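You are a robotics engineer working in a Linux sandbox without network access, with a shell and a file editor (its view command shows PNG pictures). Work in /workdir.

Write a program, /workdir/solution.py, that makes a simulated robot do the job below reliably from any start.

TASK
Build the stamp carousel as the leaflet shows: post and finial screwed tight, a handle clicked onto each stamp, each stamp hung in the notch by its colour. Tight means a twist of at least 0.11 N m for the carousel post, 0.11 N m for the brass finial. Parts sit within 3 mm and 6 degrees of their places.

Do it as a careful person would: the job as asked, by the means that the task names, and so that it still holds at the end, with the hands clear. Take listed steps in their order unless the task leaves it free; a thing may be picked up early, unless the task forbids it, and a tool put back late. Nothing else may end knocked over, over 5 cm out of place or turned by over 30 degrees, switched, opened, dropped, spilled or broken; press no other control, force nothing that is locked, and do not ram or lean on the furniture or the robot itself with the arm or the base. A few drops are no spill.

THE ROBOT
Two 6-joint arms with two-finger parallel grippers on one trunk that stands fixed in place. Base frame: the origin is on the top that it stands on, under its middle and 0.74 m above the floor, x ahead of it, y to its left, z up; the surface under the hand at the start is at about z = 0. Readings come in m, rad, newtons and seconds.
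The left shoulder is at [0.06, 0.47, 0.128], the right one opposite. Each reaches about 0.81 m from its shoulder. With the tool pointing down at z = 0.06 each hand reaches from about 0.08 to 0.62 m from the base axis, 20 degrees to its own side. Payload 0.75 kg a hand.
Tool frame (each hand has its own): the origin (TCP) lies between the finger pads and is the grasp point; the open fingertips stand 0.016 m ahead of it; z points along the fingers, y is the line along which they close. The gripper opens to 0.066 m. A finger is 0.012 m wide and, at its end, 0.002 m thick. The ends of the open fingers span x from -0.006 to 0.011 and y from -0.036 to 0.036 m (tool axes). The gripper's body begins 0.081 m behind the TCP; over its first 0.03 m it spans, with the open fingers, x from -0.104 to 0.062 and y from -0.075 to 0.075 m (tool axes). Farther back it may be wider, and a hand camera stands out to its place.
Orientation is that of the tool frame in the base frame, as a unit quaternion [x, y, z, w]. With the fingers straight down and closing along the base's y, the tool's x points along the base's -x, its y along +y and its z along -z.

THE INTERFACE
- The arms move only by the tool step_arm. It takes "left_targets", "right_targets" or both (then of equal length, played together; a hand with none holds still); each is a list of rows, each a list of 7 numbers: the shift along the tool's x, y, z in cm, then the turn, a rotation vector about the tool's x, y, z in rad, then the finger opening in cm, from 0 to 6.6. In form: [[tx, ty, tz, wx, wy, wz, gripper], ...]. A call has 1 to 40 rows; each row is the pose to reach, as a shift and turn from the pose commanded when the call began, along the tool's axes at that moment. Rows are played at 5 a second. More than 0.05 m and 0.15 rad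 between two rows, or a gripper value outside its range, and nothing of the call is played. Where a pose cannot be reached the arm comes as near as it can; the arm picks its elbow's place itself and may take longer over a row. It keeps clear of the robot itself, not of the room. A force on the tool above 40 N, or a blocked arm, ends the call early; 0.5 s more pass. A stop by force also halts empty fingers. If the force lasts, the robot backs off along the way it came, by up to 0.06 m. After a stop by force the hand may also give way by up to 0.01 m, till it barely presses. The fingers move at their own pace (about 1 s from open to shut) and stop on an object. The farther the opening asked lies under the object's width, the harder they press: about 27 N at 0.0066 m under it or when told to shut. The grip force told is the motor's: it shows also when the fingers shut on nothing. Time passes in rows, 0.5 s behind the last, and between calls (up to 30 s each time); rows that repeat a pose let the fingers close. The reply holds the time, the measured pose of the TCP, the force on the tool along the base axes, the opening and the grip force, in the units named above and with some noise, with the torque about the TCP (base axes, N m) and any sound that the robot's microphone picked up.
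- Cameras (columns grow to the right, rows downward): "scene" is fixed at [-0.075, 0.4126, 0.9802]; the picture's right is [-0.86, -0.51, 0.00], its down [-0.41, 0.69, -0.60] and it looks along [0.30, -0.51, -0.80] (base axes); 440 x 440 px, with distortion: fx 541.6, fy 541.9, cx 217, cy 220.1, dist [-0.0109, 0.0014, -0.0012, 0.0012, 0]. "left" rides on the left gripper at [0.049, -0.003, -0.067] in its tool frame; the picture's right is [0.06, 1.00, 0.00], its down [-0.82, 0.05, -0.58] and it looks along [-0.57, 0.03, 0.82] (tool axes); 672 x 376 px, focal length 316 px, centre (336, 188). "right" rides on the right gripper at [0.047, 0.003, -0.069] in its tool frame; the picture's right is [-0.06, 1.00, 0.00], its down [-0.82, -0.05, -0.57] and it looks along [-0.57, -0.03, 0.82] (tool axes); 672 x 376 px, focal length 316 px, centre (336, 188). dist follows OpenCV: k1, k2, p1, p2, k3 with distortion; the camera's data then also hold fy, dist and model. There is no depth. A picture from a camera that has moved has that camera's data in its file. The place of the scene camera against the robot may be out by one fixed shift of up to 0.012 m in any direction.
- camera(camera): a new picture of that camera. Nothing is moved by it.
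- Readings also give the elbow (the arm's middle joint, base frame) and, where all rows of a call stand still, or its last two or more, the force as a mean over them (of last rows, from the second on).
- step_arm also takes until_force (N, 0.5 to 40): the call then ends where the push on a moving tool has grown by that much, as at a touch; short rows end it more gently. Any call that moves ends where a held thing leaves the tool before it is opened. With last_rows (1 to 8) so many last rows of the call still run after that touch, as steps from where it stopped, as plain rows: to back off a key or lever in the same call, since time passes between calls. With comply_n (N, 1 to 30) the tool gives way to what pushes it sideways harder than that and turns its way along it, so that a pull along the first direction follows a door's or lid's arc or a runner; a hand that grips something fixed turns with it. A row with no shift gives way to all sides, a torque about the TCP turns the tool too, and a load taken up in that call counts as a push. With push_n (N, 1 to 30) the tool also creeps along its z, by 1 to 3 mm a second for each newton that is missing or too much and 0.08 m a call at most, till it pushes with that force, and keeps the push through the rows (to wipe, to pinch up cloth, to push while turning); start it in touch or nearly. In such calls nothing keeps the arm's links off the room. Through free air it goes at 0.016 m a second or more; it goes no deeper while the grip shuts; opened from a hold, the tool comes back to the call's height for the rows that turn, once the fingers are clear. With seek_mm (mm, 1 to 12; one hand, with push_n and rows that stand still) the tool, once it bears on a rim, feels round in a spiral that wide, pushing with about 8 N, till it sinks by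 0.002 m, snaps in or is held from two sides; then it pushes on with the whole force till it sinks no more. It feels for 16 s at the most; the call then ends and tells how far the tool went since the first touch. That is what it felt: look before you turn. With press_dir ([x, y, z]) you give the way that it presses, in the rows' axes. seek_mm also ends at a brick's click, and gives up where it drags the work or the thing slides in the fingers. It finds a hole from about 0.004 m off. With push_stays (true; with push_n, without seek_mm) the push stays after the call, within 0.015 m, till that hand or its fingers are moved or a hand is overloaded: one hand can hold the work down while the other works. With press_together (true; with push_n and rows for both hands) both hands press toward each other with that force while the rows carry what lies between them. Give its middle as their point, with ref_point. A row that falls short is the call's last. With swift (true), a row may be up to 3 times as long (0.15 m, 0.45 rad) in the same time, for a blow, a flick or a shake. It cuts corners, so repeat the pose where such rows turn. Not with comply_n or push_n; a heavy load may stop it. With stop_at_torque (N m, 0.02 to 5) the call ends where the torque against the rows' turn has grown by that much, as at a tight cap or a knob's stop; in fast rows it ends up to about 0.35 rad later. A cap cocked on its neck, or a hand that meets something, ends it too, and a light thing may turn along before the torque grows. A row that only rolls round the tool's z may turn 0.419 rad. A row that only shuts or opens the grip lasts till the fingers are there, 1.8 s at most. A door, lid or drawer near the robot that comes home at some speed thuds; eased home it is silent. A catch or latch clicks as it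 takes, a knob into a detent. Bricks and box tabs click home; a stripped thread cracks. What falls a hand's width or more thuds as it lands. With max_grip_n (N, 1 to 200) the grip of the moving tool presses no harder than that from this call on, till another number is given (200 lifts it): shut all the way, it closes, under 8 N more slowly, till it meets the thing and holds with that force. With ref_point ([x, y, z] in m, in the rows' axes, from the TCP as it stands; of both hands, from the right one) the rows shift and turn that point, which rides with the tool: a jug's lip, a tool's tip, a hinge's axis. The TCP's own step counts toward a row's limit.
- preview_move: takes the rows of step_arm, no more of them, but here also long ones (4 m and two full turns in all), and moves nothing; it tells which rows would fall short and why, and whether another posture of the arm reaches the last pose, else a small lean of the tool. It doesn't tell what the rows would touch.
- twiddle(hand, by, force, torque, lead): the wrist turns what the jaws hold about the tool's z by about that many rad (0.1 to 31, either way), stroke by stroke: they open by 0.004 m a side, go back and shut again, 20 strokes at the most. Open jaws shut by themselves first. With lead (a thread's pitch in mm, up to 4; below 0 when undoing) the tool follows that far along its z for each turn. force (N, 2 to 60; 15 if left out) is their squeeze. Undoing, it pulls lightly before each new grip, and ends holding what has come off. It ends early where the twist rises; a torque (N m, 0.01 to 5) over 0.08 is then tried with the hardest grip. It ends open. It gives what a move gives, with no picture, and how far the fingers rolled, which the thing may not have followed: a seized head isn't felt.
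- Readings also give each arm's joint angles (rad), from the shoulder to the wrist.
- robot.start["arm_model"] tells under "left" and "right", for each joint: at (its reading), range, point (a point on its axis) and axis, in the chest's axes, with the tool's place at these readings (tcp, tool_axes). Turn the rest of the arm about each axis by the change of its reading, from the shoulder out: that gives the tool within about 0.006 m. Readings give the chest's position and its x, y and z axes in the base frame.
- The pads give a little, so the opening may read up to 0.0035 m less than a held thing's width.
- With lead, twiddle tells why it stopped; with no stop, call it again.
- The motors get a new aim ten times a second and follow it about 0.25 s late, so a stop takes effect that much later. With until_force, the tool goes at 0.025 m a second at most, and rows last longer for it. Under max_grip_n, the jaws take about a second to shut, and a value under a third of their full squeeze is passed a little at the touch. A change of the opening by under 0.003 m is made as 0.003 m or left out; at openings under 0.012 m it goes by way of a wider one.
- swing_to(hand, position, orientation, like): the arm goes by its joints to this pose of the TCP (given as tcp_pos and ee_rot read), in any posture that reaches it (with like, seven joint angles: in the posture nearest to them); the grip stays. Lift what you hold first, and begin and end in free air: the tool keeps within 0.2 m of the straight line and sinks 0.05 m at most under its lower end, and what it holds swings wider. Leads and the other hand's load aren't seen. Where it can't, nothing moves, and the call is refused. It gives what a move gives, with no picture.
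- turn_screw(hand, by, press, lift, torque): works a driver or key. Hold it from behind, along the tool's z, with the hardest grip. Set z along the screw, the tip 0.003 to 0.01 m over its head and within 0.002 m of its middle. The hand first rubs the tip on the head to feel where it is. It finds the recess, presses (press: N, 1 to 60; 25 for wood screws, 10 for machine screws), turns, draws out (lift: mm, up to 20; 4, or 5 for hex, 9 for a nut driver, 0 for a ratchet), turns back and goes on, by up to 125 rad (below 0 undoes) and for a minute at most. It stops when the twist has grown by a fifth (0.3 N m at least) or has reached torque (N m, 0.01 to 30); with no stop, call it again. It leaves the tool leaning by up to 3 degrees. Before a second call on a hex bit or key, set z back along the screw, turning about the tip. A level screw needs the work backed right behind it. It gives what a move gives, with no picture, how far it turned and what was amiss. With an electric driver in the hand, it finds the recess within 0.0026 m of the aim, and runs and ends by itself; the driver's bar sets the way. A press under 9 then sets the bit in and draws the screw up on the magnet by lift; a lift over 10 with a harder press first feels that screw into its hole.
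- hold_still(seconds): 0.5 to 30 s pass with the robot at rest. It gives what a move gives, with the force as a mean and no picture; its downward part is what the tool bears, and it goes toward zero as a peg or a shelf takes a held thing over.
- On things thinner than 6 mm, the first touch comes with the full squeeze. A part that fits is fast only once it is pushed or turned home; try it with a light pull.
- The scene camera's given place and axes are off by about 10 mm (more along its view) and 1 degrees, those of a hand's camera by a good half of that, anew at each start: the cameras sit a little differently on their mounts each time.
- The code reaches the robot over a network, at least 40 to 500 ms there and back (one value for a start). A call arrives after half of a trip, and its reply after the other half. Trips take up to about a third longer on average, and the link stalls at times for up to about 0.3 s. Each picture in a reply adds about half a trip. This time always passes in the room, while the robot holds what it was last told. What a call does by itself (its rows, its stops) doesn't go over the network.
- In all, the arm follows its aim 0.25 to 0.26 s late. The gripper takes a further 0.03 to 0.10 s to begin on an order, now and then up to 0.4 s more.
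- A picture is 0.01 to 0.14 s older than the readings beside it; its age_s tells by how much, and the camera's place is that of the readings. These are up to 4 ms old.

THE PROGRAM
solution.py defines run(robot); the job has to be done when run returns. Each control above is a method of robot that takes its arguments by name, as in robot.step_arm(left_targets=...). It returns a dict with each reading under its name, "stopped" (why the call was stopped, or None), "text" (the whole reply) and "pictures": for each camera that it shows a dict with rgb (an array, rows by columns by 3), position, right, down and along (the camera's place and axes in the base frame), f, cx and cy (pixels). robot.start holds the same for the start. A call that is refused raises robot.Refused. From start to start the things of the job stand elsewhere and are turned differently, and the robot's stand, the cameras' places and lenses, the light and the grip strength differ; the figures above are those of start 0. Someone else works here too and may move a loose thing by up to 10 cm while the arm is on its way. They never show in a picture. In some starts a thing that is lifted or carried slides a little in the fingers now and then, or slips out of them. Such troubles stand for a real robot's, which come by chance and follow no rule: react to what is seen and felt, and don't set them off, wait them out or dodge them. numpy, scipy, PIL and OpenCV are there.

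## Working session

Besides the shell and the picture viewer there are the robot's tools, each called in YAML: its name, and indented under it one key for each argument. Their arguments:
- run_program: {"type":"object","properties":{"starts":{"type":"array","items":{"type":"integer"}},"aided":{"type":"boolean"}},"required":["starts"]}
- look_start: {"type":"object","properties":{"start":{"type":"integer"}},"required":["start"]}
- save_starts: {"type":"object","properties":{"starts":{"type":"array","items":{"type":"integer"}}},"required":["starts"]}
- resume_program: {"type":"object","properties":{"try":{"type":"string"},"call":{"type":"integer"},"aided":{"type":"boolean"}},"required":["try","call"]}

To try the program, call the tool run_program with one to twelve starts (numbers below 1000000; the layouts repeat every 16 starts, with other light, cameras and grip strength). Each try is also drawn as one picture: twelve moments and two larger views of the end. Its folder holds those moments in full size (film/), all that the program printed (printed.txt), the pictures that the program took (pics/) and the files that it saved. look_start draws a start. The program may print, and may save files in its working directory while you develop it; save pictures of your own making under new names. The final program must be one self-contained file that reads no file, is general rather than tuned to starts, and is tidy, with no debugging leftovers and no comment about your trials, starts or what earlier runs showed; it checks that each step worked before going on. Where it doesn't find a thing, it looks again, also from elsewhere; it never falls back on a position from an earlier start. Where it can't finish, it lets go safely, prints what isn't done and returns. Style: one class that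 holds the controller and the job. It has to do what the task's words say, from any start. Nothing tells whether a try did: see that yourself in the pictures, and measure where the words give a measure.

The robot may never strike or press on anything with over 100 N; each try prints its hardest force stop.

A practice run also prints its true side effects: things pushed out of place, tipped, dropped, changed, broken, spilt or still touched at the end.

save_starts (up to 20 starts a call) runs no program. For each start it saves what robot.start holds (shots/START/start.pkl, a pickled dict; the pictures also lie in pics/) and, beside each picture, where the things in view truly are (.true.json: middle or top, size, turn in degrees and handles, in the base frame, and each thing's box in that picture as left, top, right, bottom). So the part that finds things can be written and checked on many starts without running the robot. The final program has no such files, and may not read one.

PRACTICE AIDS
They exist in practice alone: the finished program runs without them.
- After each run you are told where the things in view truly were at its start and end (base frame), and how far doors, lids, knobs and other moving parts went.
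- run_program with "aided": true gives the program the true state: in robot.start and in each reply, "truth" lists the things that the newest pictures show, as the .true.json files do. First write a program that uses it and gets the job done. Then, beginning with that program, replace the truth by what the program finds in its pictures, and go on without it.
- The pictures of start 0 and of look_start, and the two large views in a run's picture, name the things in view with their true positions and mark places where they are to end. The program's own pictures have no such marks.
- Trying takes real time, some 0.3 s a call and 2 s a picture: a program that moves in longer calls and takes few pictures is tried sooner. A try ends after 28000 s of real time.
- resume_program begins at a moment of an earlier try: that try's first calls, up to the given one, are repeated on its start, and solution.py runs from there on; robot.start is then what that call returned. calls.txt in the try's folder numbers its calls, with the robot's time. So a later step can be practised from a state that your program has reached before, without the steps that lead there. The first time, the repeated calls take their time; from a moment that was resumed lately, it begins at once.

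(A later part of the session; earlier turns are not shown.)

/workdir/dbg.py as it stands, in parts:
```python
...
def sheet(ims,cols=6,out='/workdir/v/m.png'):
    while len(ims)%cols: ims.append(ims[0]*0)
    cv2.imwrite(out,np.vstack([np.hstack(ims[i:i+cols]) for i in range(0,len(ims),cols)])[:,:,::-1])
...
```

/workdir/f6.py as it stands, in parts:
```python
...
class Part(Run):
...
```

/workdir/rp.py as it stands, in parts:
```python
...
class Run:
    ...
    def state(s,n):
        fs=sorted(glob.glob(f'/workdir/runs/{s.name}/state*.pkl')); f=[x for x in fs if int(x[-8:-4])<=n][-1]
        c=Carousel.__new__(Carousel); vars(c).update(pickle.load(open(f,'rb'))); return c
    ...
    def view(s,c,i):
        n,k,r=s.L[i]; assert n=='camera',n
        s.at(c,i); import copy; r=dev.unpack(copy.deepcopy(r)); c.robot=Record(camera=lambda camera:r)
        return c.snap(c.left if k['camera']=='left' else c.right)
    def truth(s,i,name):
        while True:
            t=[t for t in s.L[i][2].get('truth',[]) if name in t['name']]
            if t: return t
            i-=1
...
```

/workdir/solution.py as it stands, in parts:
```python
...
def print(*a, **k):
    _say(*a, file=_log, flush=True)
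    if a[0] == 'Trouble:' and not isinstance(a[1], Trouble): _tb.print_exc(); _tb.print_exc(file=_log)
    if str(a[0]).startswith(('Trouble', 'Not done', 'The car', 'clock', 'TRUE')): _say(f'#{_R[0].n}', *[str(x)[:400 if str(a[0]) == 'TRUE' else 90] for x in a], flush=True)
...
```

run_program:
  starts: [18,19,20,21,22,23,24,25,26,27,29,31]
  aided: true

```text
start 18: the program ran to its end; ended at 1005 s after 753 calls; force stops 0; side effects: none; picture: runs/029_start18/film.png
truly, at the start (base frame, m): carousel foot middle [0.424, -0.227, 0.019], turned -18.0 degrees; carousel wheel middle [0.386, -0.415, 0.012], turned 172.0 degrees; red stamp block middle [0.536, 0.141, 0.015], turned 84.0 degrees; yellow stamp block middle [0.254, -0.129, 0.015], turned -54.0 degrees; green stamp block middle [0.192, -0.112, 0.015], turned -99.0 degrees; blue stamp block middle [0.203, -0.023, 0.015], turned -138.0 degrees; purple stamp block middle [0.185, 0.083, 0.015], turned -139.0 degrees; pink stamp block middle [0.351, 0.196, 0.015], turned 58.0 degrees; carousel post middle [0.149, -0.212, 0.053], turned 75.0 degrees; brass finial middle [0.265, -0.336, 0.014], turned 75.0 degrees; stamp handle middle [0.346, 0.126, 0.019], turned 39.0 degrees; stamp handle middle [0.305, 0.053, 0.012], turned 173.0 degrees; stamp handle middle [0.335, -0.055, 0.011], turned -95.0 degrees; stamp handle middle [0.418, 0.105, 0.038], turned 97.0 degrees; stamp handle middle [0.424, 0.05, 0.038], turned 97.0 degrees; stamp handle middle [0.448, -0.091, 0.011], turned -63.0 degrees
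truly, at the end (base frame, m): carousel foot middle [0.423, -0.226, 0.019], turned -18.0 degrees; carousel wheel middle [0.423, -0.226, 0.108], turned -159.0 degrees; red stamp block middle [0.402, -0.172, 0.062], turned 25.0 degrees; yellow stamp block middle [0.366, -0.217, 0.062], turned -111.0 degrees; green stamp block middle [0.387, -0.27, 0.062], turned 25.0 degrees; blue stamp block middle [0.444, -0.28, 0.062], turned -88.0 degrees; pink stamp block middle [0.46, -0.181, 0.062], turned -13.0 degrees; carousel post middle [0.423, -0.226, 0.079], turned 35.0 degrees; stamp handle middle [0.444, -0.28, 0.094], turned 81.0 degrees; stamp handle middle [0.387, -0.27, 0.094], turned -11.0 degrees; stamp handle middle [0.46, -0.181, 0.094], turned 68.0 degrees; stamp handle middle [0.366, -0.217, 0.094], turned 170.0 degrees; stamp handle middle [0.402, -0.172, 0.094], turned 33.0 degrees; stamp handle middle [0.481, -0.234, 0.094], turned 5.0 degrees; iron chase middle [0.332, 0.455, 0.009], turned -90.0 degrees; letter t block middle [0.265, 0.32, 0.012], turned -86.0 degrees
#752 The carousel is built.
#753 TRUE red r58 t0 z-46 tilt0; yel r58 t0 z-46 tilt0; gre r57 t-0 z-46 tilt0; blu r58 t0 z-46 tilt0; pin r58 t-0 z-46 tilt0
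#753 clock 1004.2 cpu 46 calls 753

start 19: the program ran to its end; ended at 1309 s after 946 calls; force stops 0; side effects: none; picture: runs/029_start19/film.png
truly, at the start (base frame, m): carousel foot middle [0.357, -0.179, 0.019], turned -93.0 degrees; carousel wheel middle [0.355, -0.38, 0.012], turned -45.0 degrees; red stamp block middle [0.282, 0.123, 0.015], turned 125.0 degrees; yellow stamp block middle [0.341, 0.059, 0.015], turned 76.0 degrees; green stamp block middle [0.214, 0.065, 0.015], turned 141.0 degrees; blue stamp block middle [0.172, -0.173, 0.015], turned -10.0 degrees; purple stamp block middle [0.231, -0.077, 0.015], turned -168.0 degrees; pink stamp block middle [0.479, -0.154, 0.015], turned 9.0 degrees; carousel post middle [0.181, -0.26, 0.053], turned 66.0 degrees; brass finial middle [0.083, -0.303, 0.014], turned 61.0 degrees; stamp handle middle [0.423, 0.116, 0.016], turned 1.0 degrees; stamp handle middle [0.428, 0.045, 0.021], turned 84.0 degrees; stamp handle middle [0.412, -0.035, 0.022], turned -42.0 degrees; stamp handle middle [0.485, 0.201, 0.011], turned 120.0 degrees; stamp handle middle [0.506, 0.005, 0.016], turned -55.0 degrees; stamp handle middle [0.518, -0.027, 0.016], turned 19.0 degrees
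truly, at the end (base frame, m): carousel foot middle [0.354, -0.18, 0.019], turned -83.0 degrees; carousel wheel middle [0.354, -0.18, 0.108], turned -20.0 degrees; red stamp block middle [0.333, -0.235, 0.062], turned 68.0 degrees; yellow stamp block middle [0.39, -0.225, 0.062], turned 130.0 degrees; purple stamp block middle [0.316, -0.137, 0.062], turned -1.0 degrees; pink stamp block middle [0.297, -0.191, 0.062], turned -5.0 degrees; brass finial middle [0.354, -0.18, 0.134], turned -166.0 degrees; stamp handle middle [0.39, -0.225, 0.094], turned 150.0 degrees; stamp handle middle [0.374, -0.125, 0.094], turned -120.0 degrees; stamp handle middle [0.333, -0.235, 0.094], turned 76.0 degrees; stamp handle middle [0.411, -0.17, 0.094], turned 68.0 degrees; stamp handle middle [0.316, -0.137, 0.094], turned -37.0 degrees; stamp handle middle [0.297, -0.191, 0.094], turned -56.0 degrees; iron chase middle [0.332, 0.455, 0.009], turned -90.0 degrees; letter t block middle [0.265, 0.32, 0.012], turned -86.0 degrees; letter y block middle [0.34, 0.32, 0.012], turned -93.0 degrees
#497 Trouble: the handle is not where it was
#734 Trouble: the handle is not where it was
#945 The carousel is built.
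#946 TRUE red r59 t-1 z-46 tilt0; yel r58 t-1 z-46 tilt0; pur r57 t1 z-46 tilt0; pin r58 t1 z-46 tilt0
#946 clock 1308.9 cpu 78 calls 946

start 20: the program ran to its end; ended at 1449 s after 1094 calls; force stops 0; side effects: none; picture: runs/029_start20/film.png
truly, at the start (base frame, m): carousel foot middle [0.24, -0.161, 0.019], turned -129.0 degrees; carousel wheel middle [0.375, -0.399, 0.012], turned 97.0 degrees; red stamp block middle [0.178, 0.119, 0.015], turned -166.0 degrees; yellow stamp block middle [0.558, 0.163, 0.015], turned 166.0 degrees; green stamp block middle [0.279, 0.038, 0.015], turned -120.0 degrees; blue stamp block middle [0.436, -0.231, 0.015], turned 88.0 degrees; purple stamp block middle [0.195, -0.029, 0.015], turned 157.0 degrees; pink stamp block middle [0.27, 0.173, 0.015], turned -80.0 degrees; carousel post middle [0.245, -0.302, 0.053], turned 85.0 degrees; stamp handle middle [0.342, 0.13, 0.011], turned 109.0 degrees; stamp handle middle [0.391, 0.061, 0.038], turned 82.0 degrees; stamp handle middle [0.315, -0.028, 0.011], turned 60.0 degrees; stamp handle middle [0.447, 0.104, 0.021], turned 127.0 degrees; stamp handle middle [0.46, 0.045, 0.022], turned 19.0 degrees; stamp handle middle [0.474, -0.108, 0.011], turned -42.0 degrees; peg board middle [0.42, 0.057, 0.009], turned -98.0 degrees
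truly, at the end (base frame, m): carousel foot middle [0.24, -0.159, 0.019], turned -130.0 degrees; carousel wheel middle [0.24, -0.159, 0.108], turned 104.0 degrees; red stamp block middle [0.295, -0.144, 0.062], turned 110.0 degrees; blue stamp block middle [0.184, -0.174, 0.062], turned -2.0 degrees; purple stamp block middle [0.225, -0.214, 0.062], turned 4.0 degrees; pink stamp block middle [0.28, -0.2, 0.062], turned 50.0 degrees; brass finial middle [0.24, -0.159, 0.134], turned -119.0 degrees; stamp handle middle [0.28, -0.2, 0.094], turned 161.0 degrees; stamp handle middle [0.295, -0.144, 0.094], turned -75.0 degrees; stamp handle middle [0.225, -0.214, 0.094], turned -113.0 degrees; stamp handle middle [0.255, -0.103, 0.094], turned -173.0 degrees; stamp handle middle [0.2, -0.118, 0.094], turned -101.0 degrees; stamp handle middle [0.184, -0.174, 0.094], turned -61.0 degrees; iron chase middle [0.332, 0.455, 0.009], turned -90.0 degrees; letter t block middle [0.265, 0.32, 0.012], turned -86.0 degrees; letter y block middle [0.34, 0.32, 0.012], turned -93.0 degrees
#106 Trouble: the wheel cannot be found
#142 Trouble: the wheel cannot be found
#176 Trouble: the wheel cannot be found
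#212 Trouble: the wheel cannot be found
#513 Trouble: the handle is not where it was
#736 Trouble: the handle is not where it was
#1093 The carousel is built.
#1094 TRUE red r57 t1 z-46 tilt0; blu r58 t1 z-46 tilt0; pur r57 t1 z-46 tilt0; pin r57 t0 z-46 tilt0
#1094 clock 1448.4 cpu 92 calls 1094

start 21: the program ran to its end; ended at 1176 s after 880 calls; force stops 0; side effects: none; picture: runs/029_start21/film.png
truly, at the start (base frame, m): carousel foot middle [0.372, -0.138, 0.019], turned 5.0 degrees; carousel wheel middle [0.364, -0.301, 0.012], turned -84.0 degrees; red stamp block middle [0.564, 0.164, 0.015], turned -110.0 degrees; yellow stamp block middle [0.134, 0.093, 0.015], turned -128.0 degrees; green stamp block middle [0.289, 0.141, 0.015], turned 129.0 degrees; blue stamp block middle [0.288, 0.027, 0.015], turned 13.0 degrees; purple stamp block middle [0.487, -0.153, 0.015], turned 56.0 degrees; pink stamp block middle [0.212, -0.113, 0.015], turned -23.0 degrees; carousel post middle [0.176, -0.261, 0.053], turned 83.0 degrees; stamp handle middle [0.383, 0.202, 0.011], turned -169.0 degrees; stamp handle middle [0.388, 0.061, 0.019], turned 125.0 degrees; stamp handle middle [0.365, -0.027, 0.012], turned -120.0 degrees; stamp handle middle [0.494, 0.106, 0.022], turned 56.0 degrees; stamp handle middle [0.48, 0.055, 0.038], turned 90.0 degrees; stamp handle middle [0.48, 0.0, 0.038], turned 90.0 degrees; peg board middle [0.45, 0.055, 0.009], turned -90.0 degrees
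truly, at the end (base frame, m): carousel foot middle [0.372, -0.137, 0.019], turned 6.0 degrees; carousel wheel middle [0.371, -0.137, 0.108], turned -80.0 degrees; red stamp block middle [0.315, -0.146, 0.062], turned -48.0 degrees; yellow stamp block middle [0.352, -0.19, 0.062], turned 29.0 degrees; green stamp block middle [0.409, -0.18, 0.062], turned -134.0 degrees; pink stamp block middle [0.333, -0.092, 0.062], turned 154.0 degrees; carousel post middle [0.372, -0.137, 0.079], turned -174.0 degrees; brass finial middle [0.372, -0.137, 0.134], turned 25.0 degrees; stamp handle middle [0.43, -0.126, 0.094], turned 116.0 degrees; stamp handle middle [0.391, -0.083, 0.094], turned -62.0 degrees; stamp handle middle [0.315, -0.146, 0.094], turned -31.0 degrees; stamp handle middle [0.333, -0.092, 0.094], turned 24.0 degrees; stamp handle middle [0.409, -0.18, 0.094], turned 7.0 degrees; stamp handle middle [0.352, -0.19, 0.094], turned 135.0 degrees; iron chase middle [0.332, 0.455, 0.009], turned -90.0 degrees; letter t block middle [0.265, 0.32, 0.012], turned -86.0 degrees
#535 Trouble: the handle is not where it was
#767 Trouble: the handle is not where it was
#879 The carousel is built.
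#880 TRUE red r57 t-1 z-46 tilt0; yel r56 t0 z-46 tilt0; gre r57 t1 z-46 tilt0; pin r59 t0 z-46 tilt0
#880 clock 1176.1 cpu 65 calls 880

start 22: the program ran to its end; ended at 1226 s after 772 calls; force stops 0; side effects: none; picture: runs/029_start22/film.png
truly, at the start (base frame, m): carousel foot middle [0.344, -0.138, 0.019], turned -106.0 degrees; carousel wheel middle [0.336, -0.422, 0.012], turned 14.0 degrees; red stamp block middle [0.298, 0.117, 0.015], turned 171.0 degrees; yellow stamp block middle [0.274, -0.005, 0.015], turned -92.0 degrees; green stamp block middle [0.121, -0.007, 0.015], turned 99.0 degrees; blue stamp block middle [0.303, 0.185, 0.015], turned 7.0 degrees; purple stamp block middle [0.2, 0.043, 0.015], turned -124.0 degrees; pink stamp block middle [0.175, -0.104, 0.015], turned -178.0 degrees; carousel post middle [0.175, -0.192, 0.053], turned 118.0 degrees; stamp handle middle [0.385, 0.191, 0.012], turned -77.0 degrees; stamp handle middle [0.361, 0.077, 0.012], turned 135.0 degrees; stamp handle middle [0.367, -0.006, 0.011], turned -128.0 degrees; stamp handle middle [0.47, 0.097, 0.022], turned -63.0 degrees; stamp handle middle [0.443, 0.031, 0.022], turned 23.0 degrees; stamp handle middle [0.455, -0.093, 0.012], turned -117.0 degrees; peg board middle [0.45, 0.055, 0.009], turned -90.0 degrees
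truly, at the end (base frame, m): carousel foot middle [0.345, -0.137, 0.019], turned -108.0 degrees; carousel wheel middle [0.345, -0.137, 0.108], turned 56.0 degrees; red stamp block middle [0.393, -0.168, 0.062], turned -11.0 degrees; blue stamp block middle [0.297, -0.105, 0.062], turned -165.0 degrees; purple stamp block middle [0.293, -0.162, 0.062], turned -78.0 degrees; pink stamp block middle [0.341, -0.194, 0.062], turned -172.0 degrees; carousel post middle [0.345, -0.137, 0.079], turned 79.0 degrees; brass finial middle [0.345, -0.137, 0.134], turned 27.0 degrees; stamp handle middle [0.396, -0.111, 0.094], turned 52.0 degrees; stamp handle middle [0.293, -0.162, 0.094], turned -103.0 degrees; stamp handle middle [0.35, -0.078, 0.094], turned -35.0 degrees; stamp handle middle [0.341, -0.194, 0.094], turned 52.0 degrees; stamp handle middle [0.297, -0.105, 0.094], turned 114.0 degrees; stamp handle middle [0.393, -0.168, 0.094], turned -59.0 degrees; red wedge middle [0.415, 0.32, 0.011], turned -96.0 degrees; letter u block middle [0.265, 0.255, 0.012], turned -88.0 degrees
#771 The carousel is built.
#772 TRUE red r57 t1 z-46 tilt0; blu r58 t0 z-46 tilt0; pur r58 t-0 z-46 tilt0; pin r57 t-0 z-46 tilt0
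#772 clock 1225.2 cpu 54 calls 772

start 23: the program ran to its end; ended at 1431 s after 1066 calls; force stops 0; side effects: none; picture: runs/029_start23/film.png
truly, at the start (base frame, m): carousel foot middle [0.335, -0.145, 0.019], turned -90.0 degrees; carousel wheel middle [0.36, -0.337, 0.012], turned -91.0 degrees; red stamp block middle [0.325, 0.2, 0.015], turned -172.0 degrees; yellow stamp block middle [0.218, 0.009, 0.015], turned 20.0 degrees; green stamp block middle [0.35, -0.03, 0.015], turned 73.0 degrees; blue stamp block middle [0.433, -0.072, 0.015], turned 81.0 degrees; purple stamp block middle [0.181, 0.078, 0.015], turned -51.0 degrees; pink stamp block middle [0.465, -0.222, 0.015], turned 14.0 degrees; carousel post middle [0.189, -0.209, 0.053], turned 73.0 degrees; brass finial middle [0.075, -0.181, 0.014], turned 83.0 degrees; stamp handle middle [0.36, 0.114, 0.011], turned -7.0 degrees; stamp handle middle [0.42, 0.055, 0.038], turned 90.0 degrees; stamp handle middle [0.455, -0.044, 0.011], turned -78.0 degrees; stamp handle middle [0.48, 0.183, 0.011], turned -119.0 degrees; stamp handle middle [0.48, 0.055, 0.038], turned 90.0 degrees; stamp handle middle [0.508, -0.065, 0.011], turned -54.0 degrees
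truly, at the end (base frame, m): carousel foot middle [0.335, -0.143, 0.019], turned -92.0 degrees; carousel wheel middle [0.335, -0.143, 0.108], turned -46.0 degrees; red stamp block middle [0.293, -0.182, 0.062], turned -91.0 degrees; yellow stamp block middle [0.349, -0.199, 0.062], turned 148.0 degrees; green stamp block middle [0.39, -0.158, 0.062], turned 173.0 degrees; pink stamp block middle [0.28, -0.126, 0.062], turned -163.0 degrees; carousel post middle [0.335, -0.143, 0.079], turned 51.0 degrees; brass finial middle [0.335, -0.143, 0.134], turned -124.0 degrees; stamp handle middle [0.293, -0.182, 0.094], turned 134.0 degrees; stamp handle middle [0.28, -0.126, 0.094], turned -97.0 degrees; stamp handle middle [0.377, -0.101, 0.094], turned -161.0 degrees; stamp handle middle [0.349, -0.199, 0.094], turned -104.0 degrees; stamp handle middle [0.322, -0.087, 0.094], turned -35.0 degrees; iron chase middle [0.332, 0.455, 0.009], turned -90.0 degrees; letter y block middle [0.34, 0.32, 0.012], turned -93.0 degrees; letter t block middle [0.265, 0.32, 0.012], turned -86.0 degrees
#236 Trouble: the finial could not be set down as planned
#284 Trouble: the fingers have missed the finial
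#652 Trouble: the wheel has been turned
#857 Trouble: the handle has slipped out of the hand
#1065 The carousel is built.
#1066 TRUE red r57 t-1 z-46 tilt0; yel r58 t0 z-46 tilt0; gre r57 t1 z-46 tilt0; pin r58 t-1 z-46 tilt0
#1066 clock 1430.7 cpu 80 calls 1066

start 24: the program ran to its end; ended at 1021 s after 810 calls; force stops 0; side effects: none; picture: runs/029_start24/film.png
truly, at the start (base frame, m): carousel foot middle [0.31, -0.251, 0.019], turned 0.0 degrees; carousel wheel middle [0.403, -0.497, 0.012], turned 53.0 degrees; red stamp block middle [0.306, -0.149, 0.015], turned -70.0 degrees; yellow stamp block middle [0.234, 0.046, 0.015], turned 115.0 degrees; green stamp block middle [0.074, -0.143, 0.015], turned -138.0 degrees; blue stamp block middle [0.288, -0.064, 0.015], turned -32.0 degrees; purple stamp block middle [0.21, -0.343, 0.015], turned -170.0 degrees; pink stamp block middle [0.169, -0.161, 0.015], turned 11.0 degrees; carousel post middle [0.24, -0.405, 0.053], turned 101.0 degrees; brass finial middle [0.204, -0.49, 0.014], turned 118.0 degrees; stamp handle middle [0.388, 0.023, 0.016], turned -135.0 degrees; stamp handle middle [0.404, -0.022, 0.038], turned 77.0 degrees; stamp handle middle [0.379, -0.089, 0.021], turned -73.0 degrees; stamp handle middle [0.51, -0.003, 0.019], turned -10.0 degrees; stamp handle middle [0.462, -0.036, 0.038], turned 77.0 degrees; stamp handle middle [0.458, -0.189, 0.012], turned 154.0 degrees
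truly, at the end (base frame, m): carousel foot middle [0.311, -0.25, 0.019], turned 0.0 degrees; carousel wheel middle [0.311, -0.25, 0.108], turned 105.0 degrees; yellow stamp block middle [0.326, -0.195, 0.062], turned -59.0 degrees; green stamp block middle [0.27, -0.21, 0.062], turned -165.0 degrees; blue stamp block middle [0.255, -0.266, 0.062], turned -122.0 degrees; purple stamp block middle [0.296, -0.308, 0.062], turned 113.0 degrees; pink stamp block middle [0.352, -0.291, 0.062], turned -52.0 degrees; brass finial middle [0.311, -0.25, 0.134], turned -72.0 degrees; stamp handle middle [0.296, -0.308, 0.094], turned -138.0 degrees; stamp handle middle [0.367, -0.236, 0.094], turned 71.0 degrees; stamp handle middle [0.255, -0.266, 0.094], turned -65.0 degrees; stamp handle middle [0.27, -0.21, 0.094], turned -34.0 degrees; stamp handle middle [0.326, -0.195, 0.094], turned 156.0 degrees; stamp handle middle [0.352, -0.291, 0.094], turned -57.0 degrees; iron chase middle [0.332, 0.355, 0.009], turned -90.0 degrees; letter t block middle [0.265, 0.22, 0.012], turned -86.0 degrees
#505 Trouble: the handle is not where it was
#809 The carousel is built.
#810 TRUE yel r57 t-0 z-46 tilt0; gre r57 t1 z-46 tilt0; blu r58 t1 z-46 tilt0; pur r60 t1 z-46 tilt0
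#810 clock 1020.8 cpu 54 calls 810

start 25: the program ran to its end; ended at 2213 s after 1915 calls; force stops 0; side effects: none; picture: runs/029_start25/film.png
truly, at the start (base frame, m): carousel foot middle [0.3, -0.111, 0.019], turned -95.0 degrees; carousel wheel middle [0.31, -0.332, 0.012], turned 94.0 degrees; red stamp block middle [0.182, 0.163, 0.015], turned 36.0 degrees; yellow stamp block middle [0.445, 0.225, 0.015], turned -133.0 degrees; green stamp block middle [0.061, -0.155, 0.015], turned -68.0 degrees; blue stamp block middle [0.439, 0.109, 0.015], turned -150.0 degrees; purple stamp block middle [0.404, -0.193, 0.015], turned 72.0 degrees; pink stamp block middle [0.148, 0.004, 0.015], turned 29.0 degrees; carousel post middle [0.127, -0.197, 0.053], turned 87.0 degrees; brass finial middle [0.174, -0.4, 0.014], turned 137.0 degrees; stamp handle middle [0.309, 0.125, 0.019], turned 99.0 degrees; stamp handle middle [0.299, 0.052, 0.038], turned 96.0 degrees; stamp handle middle [0.32, 0.006, 0.022], turned 18.0 degrees; stamp handle middle [0.511, 0.129, 0.012], turned 5.0 degrees; stamp handle middle [0.359, 0.058, 0.038], turned 96.0 degrees; stamp handle middle [0.414, -0.012, 0.012], turned 147.0 degrees
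truly, at the end (base frame, m): carousel foot middle [0.3, -0.11, 0.019], turned -96.0 degrees; carousel wheel middle [0.3, -0.11, 0.108], turned 130.0 degrees; green stamp block middle [0.246, -0.089, 0.062], turned -118.0 degrees; blue stamp block middle [0.184, -0.205, 0.014], turned -46.0 degrees; purple stamp block middle [0.31, -0.166, 0.062], turned 13.0 degrees; pink stamp block middle [0.354, -0.129, 0.062], turned -42.0 degrees; carousel post middle [0.3, -0.11, 0.079], turned 28.0 degrees; brass finial middle [0.3, -0.11, 0.134], turned -80.0 degrees; stamp handle middle [0.31, -0.166, 0.094], turned -152.0 degrees; stamp handle middle [0.29, -0.051, 0.094], turned 153.0 degrees; stamp handle middle [0.344, -0.073, 0.094], turned -144.0 degrees; stamp handle middle [0.249, -0.274, 0.028], turned 53.0 degrees; stamp handle middle [0.246, -0.089, 0.094], turned 63.0 degrees; stamp handle middle [0.354, -0.129, 0.094], turned 173.0 degrees; iron chase middle [0.282, 0.455, 0.009], turned -90.0 degrees; letter y block middle [0.29, 0.32, 0.012], turned -93.0 degrees
#374 Trouble: the yellow could not be set down as planned
#613 Trouble: the blue is not where it was
#785 Trouble: the right arm cannot reach along a line
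#956 Trouble: the handle does not go onto the blue
#1104 Trouble: the handle does not go onto the blue
#1207 Trouble: the right arm cannot reach along a line
#1356 Trouble: the handle does not go onto the blue
#1620 Trouble: the blue is not where it was
#1757 Trouble: the handle does not go onto the blue
#1902 Trouble: the blue is not where it was
#1914 Not done: the blue stamp
#1915 TRUE gre r58 t-1 z-46 tilt0; pur r57 t0 z-46 tilt0
#1915 clock 2213.2 cpu 134 calls 1915

start 26: the program ran to its end; ended at 1253 s after 935 calls; force stops 0; side effects: none; picture: runs/029_start26/film.png
truly, at the start (base frame, m): carousel foot middle [0.396, -0.182, 0.019], turned -150.0 degrees; carousel wheel middle [0.329, -0.432, 0.012], turned -107.0 degrees; red stamp block middle [0.178, -0.235, 0.015], turned 16.0 degrees; yellow stamp block middle [0.254, -0.096, 0.015], turned -165.0 degrees; green stamp block middle [0.182, 0.094, 0.015], turned -139.0 degrees; blue stamp block middle [0.188, -0.136, 0.015], turned -86.0 degrees; purple stamp block middle [0.394, 0.179, 0.015], turned -79.0 degrees; pink stamp block middle [0.576, 0.16, 0.015], turned -174.0 degrees; carousel post middle [0.27, -0.21, 0.053], turned 107.0 degrees; stamp handle middle [0.346, 0.075, 0.011], turned 76.0 degrees; stamp handle middle [0.417, 0.053, 0.038], turned 91.0 degrees; stamp handle middle [0.429, -0.042, 0.016], turned 0.0 degrees; stamp handle middle [0.487, 0.101, 0.021], turned 88.0 degrees; stamp handle middle [0.527, 0.026, 0.012], turned -165.0 degrees; stamp handle middle [0.509, -0.051, 0.011], turned -58.0 degrees; peg board middle [0.447, 0.053, 0.009], turned -89.0 degrees
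truly, at the end (base frame, m): carousel foot middle [0.393, -0.183, 0.019], turned -154.0 degrees; carousel wheel middle [0.393, -0.183, 0.108], turned -72.0 degrees; red stamp block middle [0.338, -0.201, 0.062], turned 48.0 degrees; purple stamp block middle [0.404, -0.127, 0.062], turned 6.0 degrees; pink stamp block middle [0.35, -0.145, 0.062], turned -91.0 degrees; brass finial middle [0.393, -0.183, 0.134], turned 10.0 degrees; stamp handle middle [0.435, -0.222, 0.094], turned -68.0 degrees; stamp handle middle [0.38, -0.241, 0.094], turned 167.0 degrees; stamp handle middle [0.338, -0.201, 0.094], turned -5.0 degrees; stamp handle middle [0.447, -0.164, 0.094], turned 7.0 degrees; stamp handle middle [0.35, -0.145, 0.094], turned 82.0 degrees; stamp handle middle [0.404, -0.127, 0.094], turned -167.0 degrees; iron chase middle [0.332, 0.455, 0.009], turned -90.0 degrees; letter y block middle [0.34, 0.32, 0.012], turned -93.0 degrees; letter t block middle [0.265, 0.32, 0.012], turned -86.0 degrees; letter a block middle [0.34, 0.255, 0.012], turned -83.0 degrees
#556 Trouble: the blue is not where it was
#934 The carousel is built.
#935 TRUE red r58 t0 z-46 tilt0; yel r59 t-1 z-46 tilt0; gre r57 t-1 z-46 tilt0; pur r57 t1 z-46 tilt0; pin r57 t1 z-46 tilt0
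#935 clock 1252.8 cpu 59 calls 935

start 27: the program ran to its end; ended at 1249 s after 802 calls; force stops 0; side effects: none; picture: runs/029_start27/film.png
truly, at the start (base frame, m): carousel foot middle [0.216, -0.148, 0.019], turned 169.0 degrees; carousel wheel middle [0.365, -0.352, 0.012], turned 85.0 degrees; red stamp block middle [0.226, -0.015, 0.015], turned -167.0 degrees; yellow stamp block middle [0.351, -0.067, 0.015], turned 61.0 degrees; green stamp block middle [0.387, -0.174, 0.015], turned 74.0 degrees; blue stamp block middle [0.359, 0.189, 0.015], turned 7.0 degrees; purple stamp block middle [0.135, 0.078, 0.015], turned -112.0 degrees; pink stamp block middle [0.208, 0.055, 0.015], turned -149.0 degrees; carousel post middle [0.392, -0.236, 0.053], turned 90.0 degrees; brass finial middle [0.236, -0.317, 0.014], turned -179.0 degrees; stamp handle middle [0.412, 0.127, 0.021], turned 54.0 degrees; stamp handle middle [0.312, 0.076, 0.011], turned -174.0 degrees; stamp handle middle [0.307, -0.014, 0.012], turned 84.0 degrees; stamp handle middle [0.5, 0.138, 0.016], turned 84.0 degrees; stamp handle middle [0.465, 0.077, 0.022], turned 154.0 degrees; stamp handle middle [0.445, -0.07, 0.011], turned -28.0 degrees
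truly, at the end (base frame, m): carousel foot middle [0.213, -0.148, 0.019], turned 173.0 degrees; carousel wheel middle [0.213, -0.148, 0.108], turned 119.0 degrees; red stamp block middle [0.263, -0.119, 0.062], turned 112.0 degrees; green stamp block middle [0.164, -0.118, 0.062], turned 42.0 degrees; blue stamp block middle [0.162, -0.175, 0.062], turned 72.0 degrees; purple stamp block middle [0.211, -0.205, 0.062], turned -106.0 degrees; pink stamp block middle [0.262, -0.177, 0.062], turned 66.0 degrees; carousel post middle [0.213, -0.148, 0.079], turned 123.0 degrees; brass finial middle [0.213, -0.148, 0.134], turned -132.0 degrees; stamp handle middle [0.211, -0.205, 0.094], turned 131.0 degrees; stamp handle middle [0.164, -0.118, 0.094], turned 11.0 degrees; stamp handle middle [0.262, -0.177, 0.094], turned -47.0 degrees; stamp handle middle [0.162, -0.175, 0.094], turned 56.0 degrees; stamp handle middle [0.213, -0.09, 0.094], turned -54.0 degrees; stamp handle middle [0.263, -0.119, 0.094], turned 15.0 degrees; iron chase middle [0.332, 0.455, 0.009], turned -90.0 degrees
#115 Trouble: the wheel is not where it was
#801 The carousel is built.
#802 TRUE red r58 t1 z-46 tilt0; gre r57 t-0 z-46 tilt0; blu r58 t-1 z-46 tilt0; pur r57 t-1 z-46 tilt0; pin r57 t0 z-46 tilt0
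#802 clock 1248.8 cpu 58 calls 802

start 29: the program ran to its end; ended at 1158 s after 850 calls; force stops 0; side effects: none; picture: runs/029_start29/film.png
truly, at the start (base frame, m): carousel foot middle [0.427, -0.189, 0.019], turned 170.0 degrees; carousel wheel middle [0.391, -0.401, 0.012], turned -44.0 degrees; red stamp block middle [0.228, -0.061, 0.015], turned -27.0 degrees; yellow stamp block middle [0.304, -0.077, 0.015], turned -120.0 degrees; green stamp block middle [0.204, 0.151, 0.015], turned 159.0 degrees; blue stamp block middle [0.272, 0.132, 0.015], turned 17.0 degrees; purple stamp block middle [0.591, 0.145, 0.015], turned -150.0 degrees; pink stamp block middle [0.256, 0.045, 0.015], turned 60.0 degrees; carousel post middle [0.193, -0.176, 0.053], turned 127.0 degrees; brass finial middle [0.206, -0.3, 0.014], turned 102.0 degrees; stamp handle middle [0.409, 0.18, 0.011], turned 15.0 degrees; stamp handle middle [0.361, 0.109, 0.022], turned 80.0 degrees; stamp handle middle [0.372, -0.039, 0.011], turned -24.0 degrees; stamp handle middle [0.428, 0.124, 0.038], turned 90.0 degrees; stamp handle middle [0.446, 0.074, 0.021], turned 162.0 degrees; stamp handle middle [0.405, -0.019, 0.016], turned -154.0 degrees
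truly, at the end (base frame, m): carousel foot middle [0.426, -0.187, 0.019], turned 169.0 degrees; carousel wheel middle [0.426, -0.188, 0.108], turned -14.0 degrees; red stamp block middle [0.411, -0.243, 0.062], turned 126.0 degrees; purple stamp block middle [0.385, -0.148, 0.062], turned 51.0 degrees; pink stamp block middle [0.37, -0.204, 0.062], turned 150.0 degrees; brass finial middle [0.426, -0.187, 0.134], turned -97.0 degrees; stamp handle middle [0.441, -0.132, 0.094], turned -131.0 degrees; stamp handle middle [0.482, -0.173, 0.094], turned -148.0 degrees; stamp handle middle [0.37, -0.204, 0.094], turned 157.0 degrees; stamp handle middle [0.411, -0.243, 0.094], turned 109.0 degrees; stamp handle middle [0.468, -0.227, 0.094], turned 108.0 degrees; stamp handle middle [0.385, -0.148, 0.094], turned 79.0 degrees; iron chase middle [0.332, 0.455, 0.009], turned -90.0 degrees; letter t block middle [0.265, 0.32, 0.012], turned -86.0 degrees; letter y block middle [0.34, 0.32, 0.012], turned -93.0 degrees; red wedge middle [0.415, 0.32, 0.011], turned -96.0 degrees
#849 The carousel is built.
#850 TRUE red r57 t-1 z-46 tilt0; pin r58 t-0 z-46 tilt0
#850 clock 1157.7 cpu 54 calls 850

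start 31: the program ran to its end; ended at 1412 s after 888 calls; force stops 0; side effects: none; picture: runs/029_start31/film.png
truly, at the start (base frame, m): carousel foot middle [0.105, -0.16, 0.019], turned 177.0 degrees; carousel wheel middle [0.37, -0.342, 0.012], turned -3.0 degrees; red stamp block middle [0.359, -0.184, 0.015], turned -17.0 degrees; yellow stamp block middle [0.55, 0.065, 0.015], turned -146.0 degrees; green stamp block middle [0.238, -0.197, 0.015], turned -65.0 degrees; blue stamp block middle [0.288, 0.141, 0.015], turned 38.0 degrees; purple stamp block middle [0.109, 0.01, 0.015], turned 149.0 degrees; pink stamp block middle [0.262, -0.096, 0.015], turned 4.0 degrees; carousel post middle [0.219, -0.316, 0.053], turned 66.0 degrees; brass finial middle [0.13, -0.367, 0.014], turned -161.0 degrees; stamp handle middle [0.331, 0.108, 0.011], turned -96.0 degrees; stamp handle middle [0.286, 0.005, 0.012], turned -21.0 degrees; stamp handle middle [0.354, -0.103, 0.011], turned 48.0 degrees; stamp handle middle [0.404, 0.114, 0.012], turned 137.0 degrees; stamp handle middle [0.437, 0.048, 0.022], turned 111.0 degrees; stamp handle middle [0.419, -0.109, 0.011], turned -121.0 degrees
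truly, at the end (base frame, m): carousel foot middle [0.205, -0.153, 0.019], turned 166.0 degrees; carousel wheel middle [0.205, -0.153, 0.108], turned 41.0 degrees; red stamp block middle [0.243, -0.196, 0.062], turned 49.0 degrees; yellow stamp block middle [0.261, -0.141, 0.062], turned -12.0 degrees; green stamp block middle [0.223, -0.099, 0.062], turned -71.0 degrees; blue stamp block middle [0.167, -0.11, 0.062], turned 109.0 degrees; purple stamp block middle [0.149, -0.165, 0.062], turned -58.0 degrees; brass finial middle [0.205, -0.153, 0.134], turned -153.0 degrees; stamp handle middle [0.261, -0.141, 0.094], turned -123.0 degrees; stamp handle middle [0.149, -0.165, 0.094], turned -7.0 degrees; stamp handle middle [0.223, -0.099, 0.094], turned 82.0 degrees; stamp handle middle [0.243, -0.196, 0.094], turned 131.0 degrees; stamp handle middle [0.186, -0.208, 0.094], turned 140.0 degrees; stamp handle middle [0.167, -0.11, 0.094], turned 163.0 degrees; iron chase middle [0.282, 0.405, 0.009], turned -90.0 degrees; letter y block middle [0.29, 0.27, 0.012], turned -93.0 degrees
#183 Trouble: the finial is not where it was
#683 Trouble: the handle has slipped out of the hand
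#887 The carousel is built.
#888 TRUE red r57 t0 z-46 tilt0; yel r57 t1 z-46 tilt0; gre r57 t1 z-46 tilt0; blu r57 t0 z-46 tilt0; pur r57 t1 z-46 tilt0
#888 clock 1411.3 cpu 71 calls 888
```

```bash
cd /workdir; cat lg.sh; bash lg.sh 029_start25 575 960 'settle|press|TEXT' | cut -c1-170 | head -120
```

```text
# lg.sh run a b [exclude regex]
awk -v a=$2 -v b=$3 '{n=$1; if (substr(n,1,1)=="#") {sub("#","",n); cur=n+0}; if (cur>=a && cur<=b) print}' runs/$1/trace.log | grep -v "${4:-put }" | cut -c1-${W:-190}
      #575 t752 forget handle[   -0.    -0. -1000.]
      #577 t754 measure_hold  -> handle[ 177.8 -229.    43.7] in hand [ 2.9  0.   9. ] w24.0 
    #578 t759 slide_in handle[   -0.    -0. -1000.]
      #579 t759 measure_hold  -> handle[211.4 -65.3  75.4] in hand [ 2.9  0.   9.1] w23.0 
      #579 t759 spot  wheel[ 298.5 -111.4   96. ] -> wheel[ 299.2 -110.6   95.9]s0.97/3.7
      #581 t760 measure_hold  -> handle[222.4 -69.7  76. ] in hand [ 2.9 -0.   8.9] w23.0 
      #581 t760 spot  wheel[ 298.5 -111.4   96. ] -> wheel[ 299.6 -110.8   96.2]s0.96/3.4
      #583 t762 measure_hold  -> handle[235.3 -76.3  75.2] in hand [ 2.9 -0.   8.9] w23.0 
      #583 t762 spot  wheel[ 298.5 -111.4   96. ] -> wheel[ 298.7 -110.4   96.3]s0.92/3.0
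      #585 t763 measure_hold  -> handle[248.  -83.3  75.7] in hand [ 3.  -0.   8.7] w23.0 
      #585 t763 spot  wheel[ 298.5 -111.4   96. ] -> wheel[ 298.3 -110.5   95.9]s0.83/2.0
    #589 t768 lower R 116.6 -> 1.8
      #590 t769 press R 0 -> [251.2 -83.5 118.4] F[0.1, 1.1, 3.2]
    #592 t772 release R 40.0 -> handle[248.3 -82.1  66.5]
      #593 t772 spot  wheel[ 298.5 -111.4   96. ] -> wheel[ 298.7 -110.7   96.6]s0.85/4.7
    #593 t772 check_notches  -> yaw 32.0 gre:1[ 1.2  1.4 -0. ]s0.93/0.9 yel:1 red:1[ 0.8  0.7 -0. ]s0.95/0.4 TRUE red r58 t-1 z-47 tilt1; yel r59 t-1 z-48 tilt1; gre r57 
#593 t772 add_stamp blue[437.5 108.7  -0.1]
  #593 t772 make_stamp blue[437.5 108.7  -0.1]
    #593 t772 relocate [blue[437.5 108.7  -0.1]]
      #593 t772 pick R blue[437.5 108.7  -0.1] lean-40 skew0 price0.0 c1.0 open50
        #595 t777 spot  blue[437.6 108.9  -0.1] -> blue[438.3 109.7  -1.6]s0.97/0.6
        #597 t779 settle R [ 435.3  107.9   55.1]  1.5 2 -> [ 1.  -0.9  0.7]
        #599 t782 settle R [ 435.3  107.9   19.7]  1.5 3 12.0 -> [-0.3 -0.8  1.2]
        #600 t783 forget blue[   -0.    -0. -1000.]
      #601 t784 place_held R True
        #603 t791 measure_hold  -> blue[ 401.7 -272.8   33.6]a[-4.2 -4.3 99.8] in hand [-6.4  0.3 -3.8] w34.6 
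      #603 t791 place_held R False
        #605 t800 measure_hold  -> blue[ 251.3 -277.1   35.9]a[ 70.5 -70.9   2.1] in hand [-6.7  0.3 -3.7] w34.6 
        #606 t802 settle R [ 254.8 -280.4   23.5]  1.5 2 12.0 -> [-0.2  0.8 -1. ]
        #607 t803 lower R 18.5 -> 3.5
          #608 t803 press R 0 -> [ 255.1 -278.8   22.3] F[1.0, -1.1, 2.5]
        #610 t806 release R 50.0 -> blue[ 252.2 -276.    19.5]a[ 69.5 -71.9  -1.4]
        #610 t806 put blue[ 252.2 -276.    18. ]a[ 70.7 -70.7   0. ] [ 252.2 -276.    18. ] [ 707.1 -707.1    0. ] -> 
    #611 t806 relocate [blue[ 252.2 -276.    18. ]a[ 70.7 -70.7   0. ]]
      #611 t806 pick R blue[ 252.2 -276.    18. ]a[ 70.7 -70.7   0. ] lean-52 skew0 price0.0 c0.3 open50
Trouble: the blue is not where it was
#613 t810 free_hands 
#615 t813 review 
  #647 t855 forget blue[ 252.2 -276.    18. ]a[ 70.7 -70.7   0. ]
  #647 t855 check_seat [,,,,,,,,,,,,,,] handle[247.  -84.8  66.8] [-29.   50.2  66.8]
    #647 t855 forget handle[247.  -84.8  66.8]
  #647 t855 check_seat [,,,,,,,,,,,,,,] handle[295.8 -53.4  66.8] [ 29.   50.2  66.8]
    #647 t855 forget handle[295.8 -53.4  66.8]
  #647 t855 check_seat [,,,,,,,,,,,,,,] handle[347.3 -80.   66.8] [ 58.    0.   66.8]
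    #647 t855 forget handle[347.3 -80.   66.8]
  #647 t855 put blue[ 252.  -279.5   17.2]a[-69.9  71.2   7.1] [ 252.  -279.5   17.2] [-699.1  711.6   70.6] -> 
#647 t855 add_stamp blue[ 252.  -279.5   17.2]a[-69.9  71.2   7.1]
  #647 t855 make_stamp blue[ 252.  -279.5   17.2]a[-69.9  71.2   7.1]
    #647 t855 relocate [blue[ 252.  -279.5   17.2]a[-69.9  71.2   7.1]]
      #647 t855 pick R blue[ 252.  -279.5   17.2]a[-69.9  71.2   7.1] lean-52 skew0 price0.0 c1.6 open50
        #649 t864 spot  blue[ 252.4 -279.4   16.6]a[-70.2  71.    4.9] -> blue[ 252.5 -279.4   16.3]a[-70.4  70.9   5.4]s0.72/1.0
        #650 t865 settle R [ 236.6 -268.9   62.5]  1.5 2 -> [ 0.5 -0.1 -0.6]
        #651 t867 settle R [ 239.  -266.5   22.6]  1.5 3 12.0 -> [ 0.5 -0.6 -0.2]
        #652 t868 forget blue[   -0.    -0. -1000.]a[-70.2  71.    4.9]
      #653 t869 place_held R True
        #655 t875 measure_hold  -> blue[ 248.5 -276.2   21.6] in hand [ 1.6 -0.   7.2] w34.2 
        #657 t878 settle R [ 253.9 -277.3   20.3]  1.5 2 12.0 -> [-0.3  0.1  4.8]
        #658 t878 lower R 15.3 -> 9.5
        #661 t882 measure_hold  -> blue[ 171.  -229.3   20.2]a[ 3.  -1.4 99.9] in hand [-0.4 -0.1  6.9] w34.2 
      #661 t882 place_held R False
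        #663 t889 measure_hold  -> blue[ 264.2 -320.5   32.2]a[-70.7  70.   -9.7] in hand [-1.5  0.1 13. ] w34.2 
        #664 t891 settle R [ 250.6 -304.8   32.4]  1.5 2 12.0 -> [ 1.1 -0.2 -0.5]
        #665 t892 lower R 27.4 -> -0.1
          #666 t893 press R 0 -> [ 251.8 -306.4   27.3] F[-0.5, -1.6, -0.4]
        #668 t895 release R 50.0 -> blue[ 264.  -319.4   16. ]a[-71.2  70.2  -0.5]
        #668 t895 put blue[ 264.  -319.4   18. ]a[-70.7  70.7   0. ] [ 264.  -319.4   18. ] [-707.1  707.1    0. ] -> 
    #669 t895 relocate [blue[ 264.  -319.4   18. ]a[-70.7  70.7   0. ]]
      #669 t895 pick R blue[ 264.  -319.4   18. ]a[-70.7  70.7   0. ] lean-52 skew0 price0.0 c0.0 open50
        #671 t898 spot  blue[ 262.5 -319.4   16.8]a[-70.7  70.6   3.6] -> blue[ 262.5 -319.4   16.6]a[-70.8  70.5   4. ]s0.71/1.0
        #672 t899 settle R [ 251.4 -304.2   61.8]  1.5 2 -> [-0.8 -1.   0.5]
        #673 t901 settle R [ 249.5 -306.    22.6]  1.5 3 12.0 -> [-1.3 -0.4 -0.1]
        #674 t902 forget blue[   -0.    -0. -1000.]a[-70.7  70.6   3.6]
      #675 t903 place_held R True
        #677 t908 measure_hold  -> blue[ 248.2 -275.6   18.6] in hand [ 3.2  0.   8.8] w34.6 
        #679 t911 settle R [ 254.6 -276.7   22.5]  1.5 2 12.0 -> [-1.2 -0.1  5. ]
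        #680 t912 lower R 17.5 -> 9.8
        #683 t915 measure_hold  -> blue[ 173.4 -230.9   17.2] in hand [ 2.9 -0.   8.7] w34.2 
        #685 t918 settle R [ 179.3 -232.5   22.2]  1.5 2 12.0 -> [-1.6  0.7  4.6]
        #688 t921 lower R 17.2 -> 5.9
          #689 t922 press R 0 -> [ 177.6 -229.1   23.1] F[-1.3, -3.4, 15.1]
        #691 t924 release R 50.0 -> blue[ 172.8 -226.6    4. ]
        #691 t924 put blue[ 172.8 -226.6    0. ] [ 172.8 -226.6    0. ] [    0.     0.  1000.] -> 
    #692 t924 relocate [handle[402.8 -37.2   9.3]a[ 36.5  92.8   8. ],handle[ 511.3  157.    10.1]a[ -9.2 -99.4   6.2],handle[ 304.4  150.4   10.4]a[ 10.8 -94.5  30.8]]
      #692 t924 pick R handle[ 304.4  150.4   10.4]a[ 10.8 -94.5  30.8] lean52 skew-0.35 price1.4 c2.3 open44
        #694 t932 spot  handle[ 304.4  150.4   10.4]a[ 10.8 -94.5  31. ] -> handle[ 304.5  150.7    9.1]a[ 10.8 -93.9  32.7]s0.97/1.0
        #696 t934 settle R [ 310.   109.6   66.4]  1.5 2 -> [-1.7  1.6 -0.1]
        #699 t937 settle R [ 309.3  109.7   33.2]  1.5 3 12.0 -> [-0.2  1.6  2.7]
        #700 t938 forget handle[   -0.    -0. -1000.]a[ 10.8 -94.5  31. ]
      #701 t940 place_held R True
        #703 t948 measure_hold  -> handle[ 287.4 -356.8   22.7]a[ 17.9  13.2  97.5] in hand [ 6.1 -0.1  9.3] w25.0 
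        #705 t950 settle R [ 290.9 -339.8   48.1]  1.5 2 12.0 -> [ 0.2 -0.  -0.3]
        #707 t952 lower R 43.1 -> 3.1
          #708 t953 press R 0 -> [ 291.  -339.6   46.4] F[0.5, -0.7, 0.4]
        #710 t956 release R 40.0 -> handle[ 295.6 -350.1    1.2]
        #710 t956 put handle[ 295.6 -350.1    0. ] [ 295.6 -350.1    0. ] [    0.     0.  1000.] -> 
    #711 t956 pick R handle[ 293.8 -349.1   -0. ] lean0 skew0.0 price0.0 c-0.3 open40
      #713 t959 spot  handle[ 293.5 -349.1    0.1] -> handle[ 293.3 -349.    -0.1]s0.99/1.0
      #715 t961 settle R [ 291.2 -346.8   84.1]  1.5 2 -> [-0.3  0.6  0.1]
      #716 t963 settle R [ 291.2 -346.8   52.8]  1.5 3 12.0 -> [ 0.1 -0.5 -0.6]
      #717 t964 forget handle[   -0.    -0. -1000.]
    #718 t966 insert blue[ 166.9 -219.7    0. ]
      #720 t968 measure_hold  -> handle[ 166.6 -220.7   41.8] in hand [ 3.3  0.   8.9] w23.0 
      #720 t968 spot  blue[ 166.9 -219.7    0. ] -> blue[ 174.6 -227.7    3.9]s0.82/0.8
      #722 t969 measure_hold  -> handle[ 173.6 -228.9   36.4] in hand [ 3.4  0.   8.8] w23.0 
      #722 t969 spot  blue[ 166.9 -219.7    0. ] -> blue[ 174.2 -227.1    2.8]s0.88/0.8
      #724 t971 measure_hold  -> handle[ 174.5 -228.3   32.3] in hand [ 3.3  0.   8.9] w23.0 
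      #724 t971 spot  blue[ 166.9 -219.7    0. ] -> blue[ 174.3 -227.1    3.4]s0.91/0.8
      #726 t972 measure_hold  -> handle[ 174.7 -228.6   30.7] in hand [ 3.3  0.   8.8] w23.0 
      #726 t972 spot  blue[ 166.9 -219.7    0. ] -> blue[ 174.2 -227.4    3.5]s0.95/0.7
      #728 t973 measure_hold  -> handle[ 174.9 -226.9   32.3] in hand [ 3.4  0.   8.8] w23.0 
      #728 t973 spot  blue[ 166.9 -219.7    0. ] -> blue[ 174.3 -227.3    3.9]s0.90/0.8
      #731 t976 lower R 71.7 -> 10.5
      #732 t976 measure_hold  -> handle[ 175.1 -225.2   30.3] in hand [ 3.4  0.1  8.7] w23.0 
      #734 t977 measure_hold  -> handle[ 175.7 -224.2   36.1] in hand [ 3.4  0.1  8.7] w23.0 
      #734 t977 spot  blue[ 166.9 -219.7    0. ] -> blue[ 174.5 -226.9    3.1]s0.89/0.8
      #736 t979 measure_hold  -> handle[ 174.7 -226.7   37.5] in hand [ 3.4  0.1  8.7] w23.0 
      #736 t979 spot  blue[ 166.9 -219.7    0. ] -> blue[ 174.2 -226.8    3.2]s0.83/0.8
      #738 t980 measure_hold  -> handle[ 174.  -226.5   33.2] in hand [ 3.4  0.1  8.7] w23.0 
      #738 t980 spot  blue[ 166.9 -219.7    0. ] -> blue[ 174.5 -227.     3.7]s0.91/0.8
      #740 t981 measure_hold  -> handle[ 174.7 -226.7   32.4] in hand [ 3.3  0.1  8.8] w23.0 
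```

```bash
cd /workdir && export OMP_NUM_THREADS=1 OPENBLAS_NUM_THREADS=1 && bash lg.sh 029_start25 330 376 'settle|press|TEXT' | cut -c1-170 | head -40; cat > g2.py <<'E'
from f6 import *
R=Part('029_start25',730); c=R.state(593); ims=[]
for i in (595,603,605,613,649,655,671,677,720):
    v=R.view(c,i); t=R.truth(i,'blue')[0]; print(i,t['centre'],t['tilt'],t['yaw'])
    im=v.image[::-1,::-1].copy(); cv2.putText(im,str(i),(5,20),0,.6,(255,255,255),2); ims.append(im)
sheet(ims,3)
E
python3 g2.py
```

```text
      #330 t439 measure_hold  -> handle[ 249.  -272.9   44.1] in hand [ 2.1  0.1  9.8] w23.4 
    #331 t447 slide_in handle[   -0.    -0. -1000.]
      #332 t447 measure_hold  -> handle[386.6 -65.6  75.1] in hand [ 2.   0.1  9.9] w23.4 
      #332 t447 spot  wheel[ 298.5 -111.4   96. ] -> wheel[ 298.7 -110.3   95.2]s0.97/4.4
      #334 t449 measure_hold  -> handle[375.9 -69.9  76.8] in hand [ 2.1  0.1  9.8] w23.4 
      #334 t449 spot  wheel[ 298.5 -111.4   96. ] -> wheel[ 298.8 -110.2   95.6]s0.96/3.8
      #336 t450 measure_hold  -> handle[362.5 -77.4  77.6] in hand [ 2.   0.1  9.8] w23.4 
      #336 t450 spot  wheel[ 298.5 -111.4   96. ] -> wheel[ 299.4 -109.7   96.2]s0.91/2.4
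      #338 t452 measure_hold  -> handle[350.  -84.6  75.2] in hand [ 2.   0.2  9.7] w23.4 
      #338 t452 spot  wheel[ 298.5 -111.4   96. ] -> wheel[ 299.3 -110.3   95.4]s0.93/1.1
    #340 t455 lower R 117.7 -> 0.3
      #341 t456 press R 0 -> [348.  -86.2 117.9] F[2.7, 3.0, 1.5]
    #343 t458 release R 40.0 -> handle[350.  -85.3  65.1]
      #344 t458 spot  wheel[ 298.5 -111.4   96. ] -> wheel[ 298.7 -110.5   96. ]s0.89/5.1
    #344 t458 check_notches  -> yaw 26.5 red:1[-1.2  0.1 -0. ]s0.94/0.8 TRUE red r56 t1 z-48 tilt1
#344 t458 add_stamp yellow[ 442.9  225.6    0. ]
  #344 t458 make_stamp yellow[ 442.9  225.6    0. ]
    #344 t458 relocate [yellow[ 442.9  225.6    0. ]]
      #344 t458 pick L yellow[ 442.9  225.6    0. ] lean-28 skew0 price0.0 c0.9 open50
        #347 t468 spot  yellow[ 442.7  224.9    0.1] -> yellow[442.6 224.4  -0.3]s0.97/0.7
        #349 t470 settle L [ 442.3  225.9   57.2]  1.5 2 -> [ 0.5 -0.3  0.2]
        #350 t472 settle L [ 442.3  225.9   20.4]  1.5 3 12.0 -> [ 1.1  0.3  0.2]
        #351 t473 forget yellow[   -0.    -0. -1000.]
      #352 t475 place_held L True
        #354 t481 measure_hold  -> yellow[130.5 -96.4  20.1]a[-3.9 -0.8 99.9] in hand [  2.4   0.2  10.3] w34.2 
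      #354 t481 place_held L False
      #354 t481 let_go L
        #371 t504 lower L 20.0 -> 6.1
          #372 t505 press L 0 -> [ 175.9  100.8   26.8] F[0.7, -3.2, 4.2]
        #374 t507 release L 50.0 -> yellow[ 173.4  109.2    5.8]a[ 15.8 -48.5  86. ]
Trouble: the yellow could not be set down as planned
#374 t507 free_hands 
#376 t510 review 
595 [0.439, 0.109, 0.015] 0 -150.0
603 [0.401, -0.274, 0.032] 0 59.0
605 [0.25, -0.275, 0.034] 87 140.0
613 [0.249, -0.275, 0.018] 90 -135.0
649 [0.249, -0.275, 0.018] 90 -135.0
655 [0.251, -0.276, 0.027] 177 -34.0
671 [0.259, -0.315, 0.018] 90 -135.0
677 [0.25, -0.276, 0.025] 178 -37.0
720 [0.176, -0.227, 0.015] 180 -43.0
```

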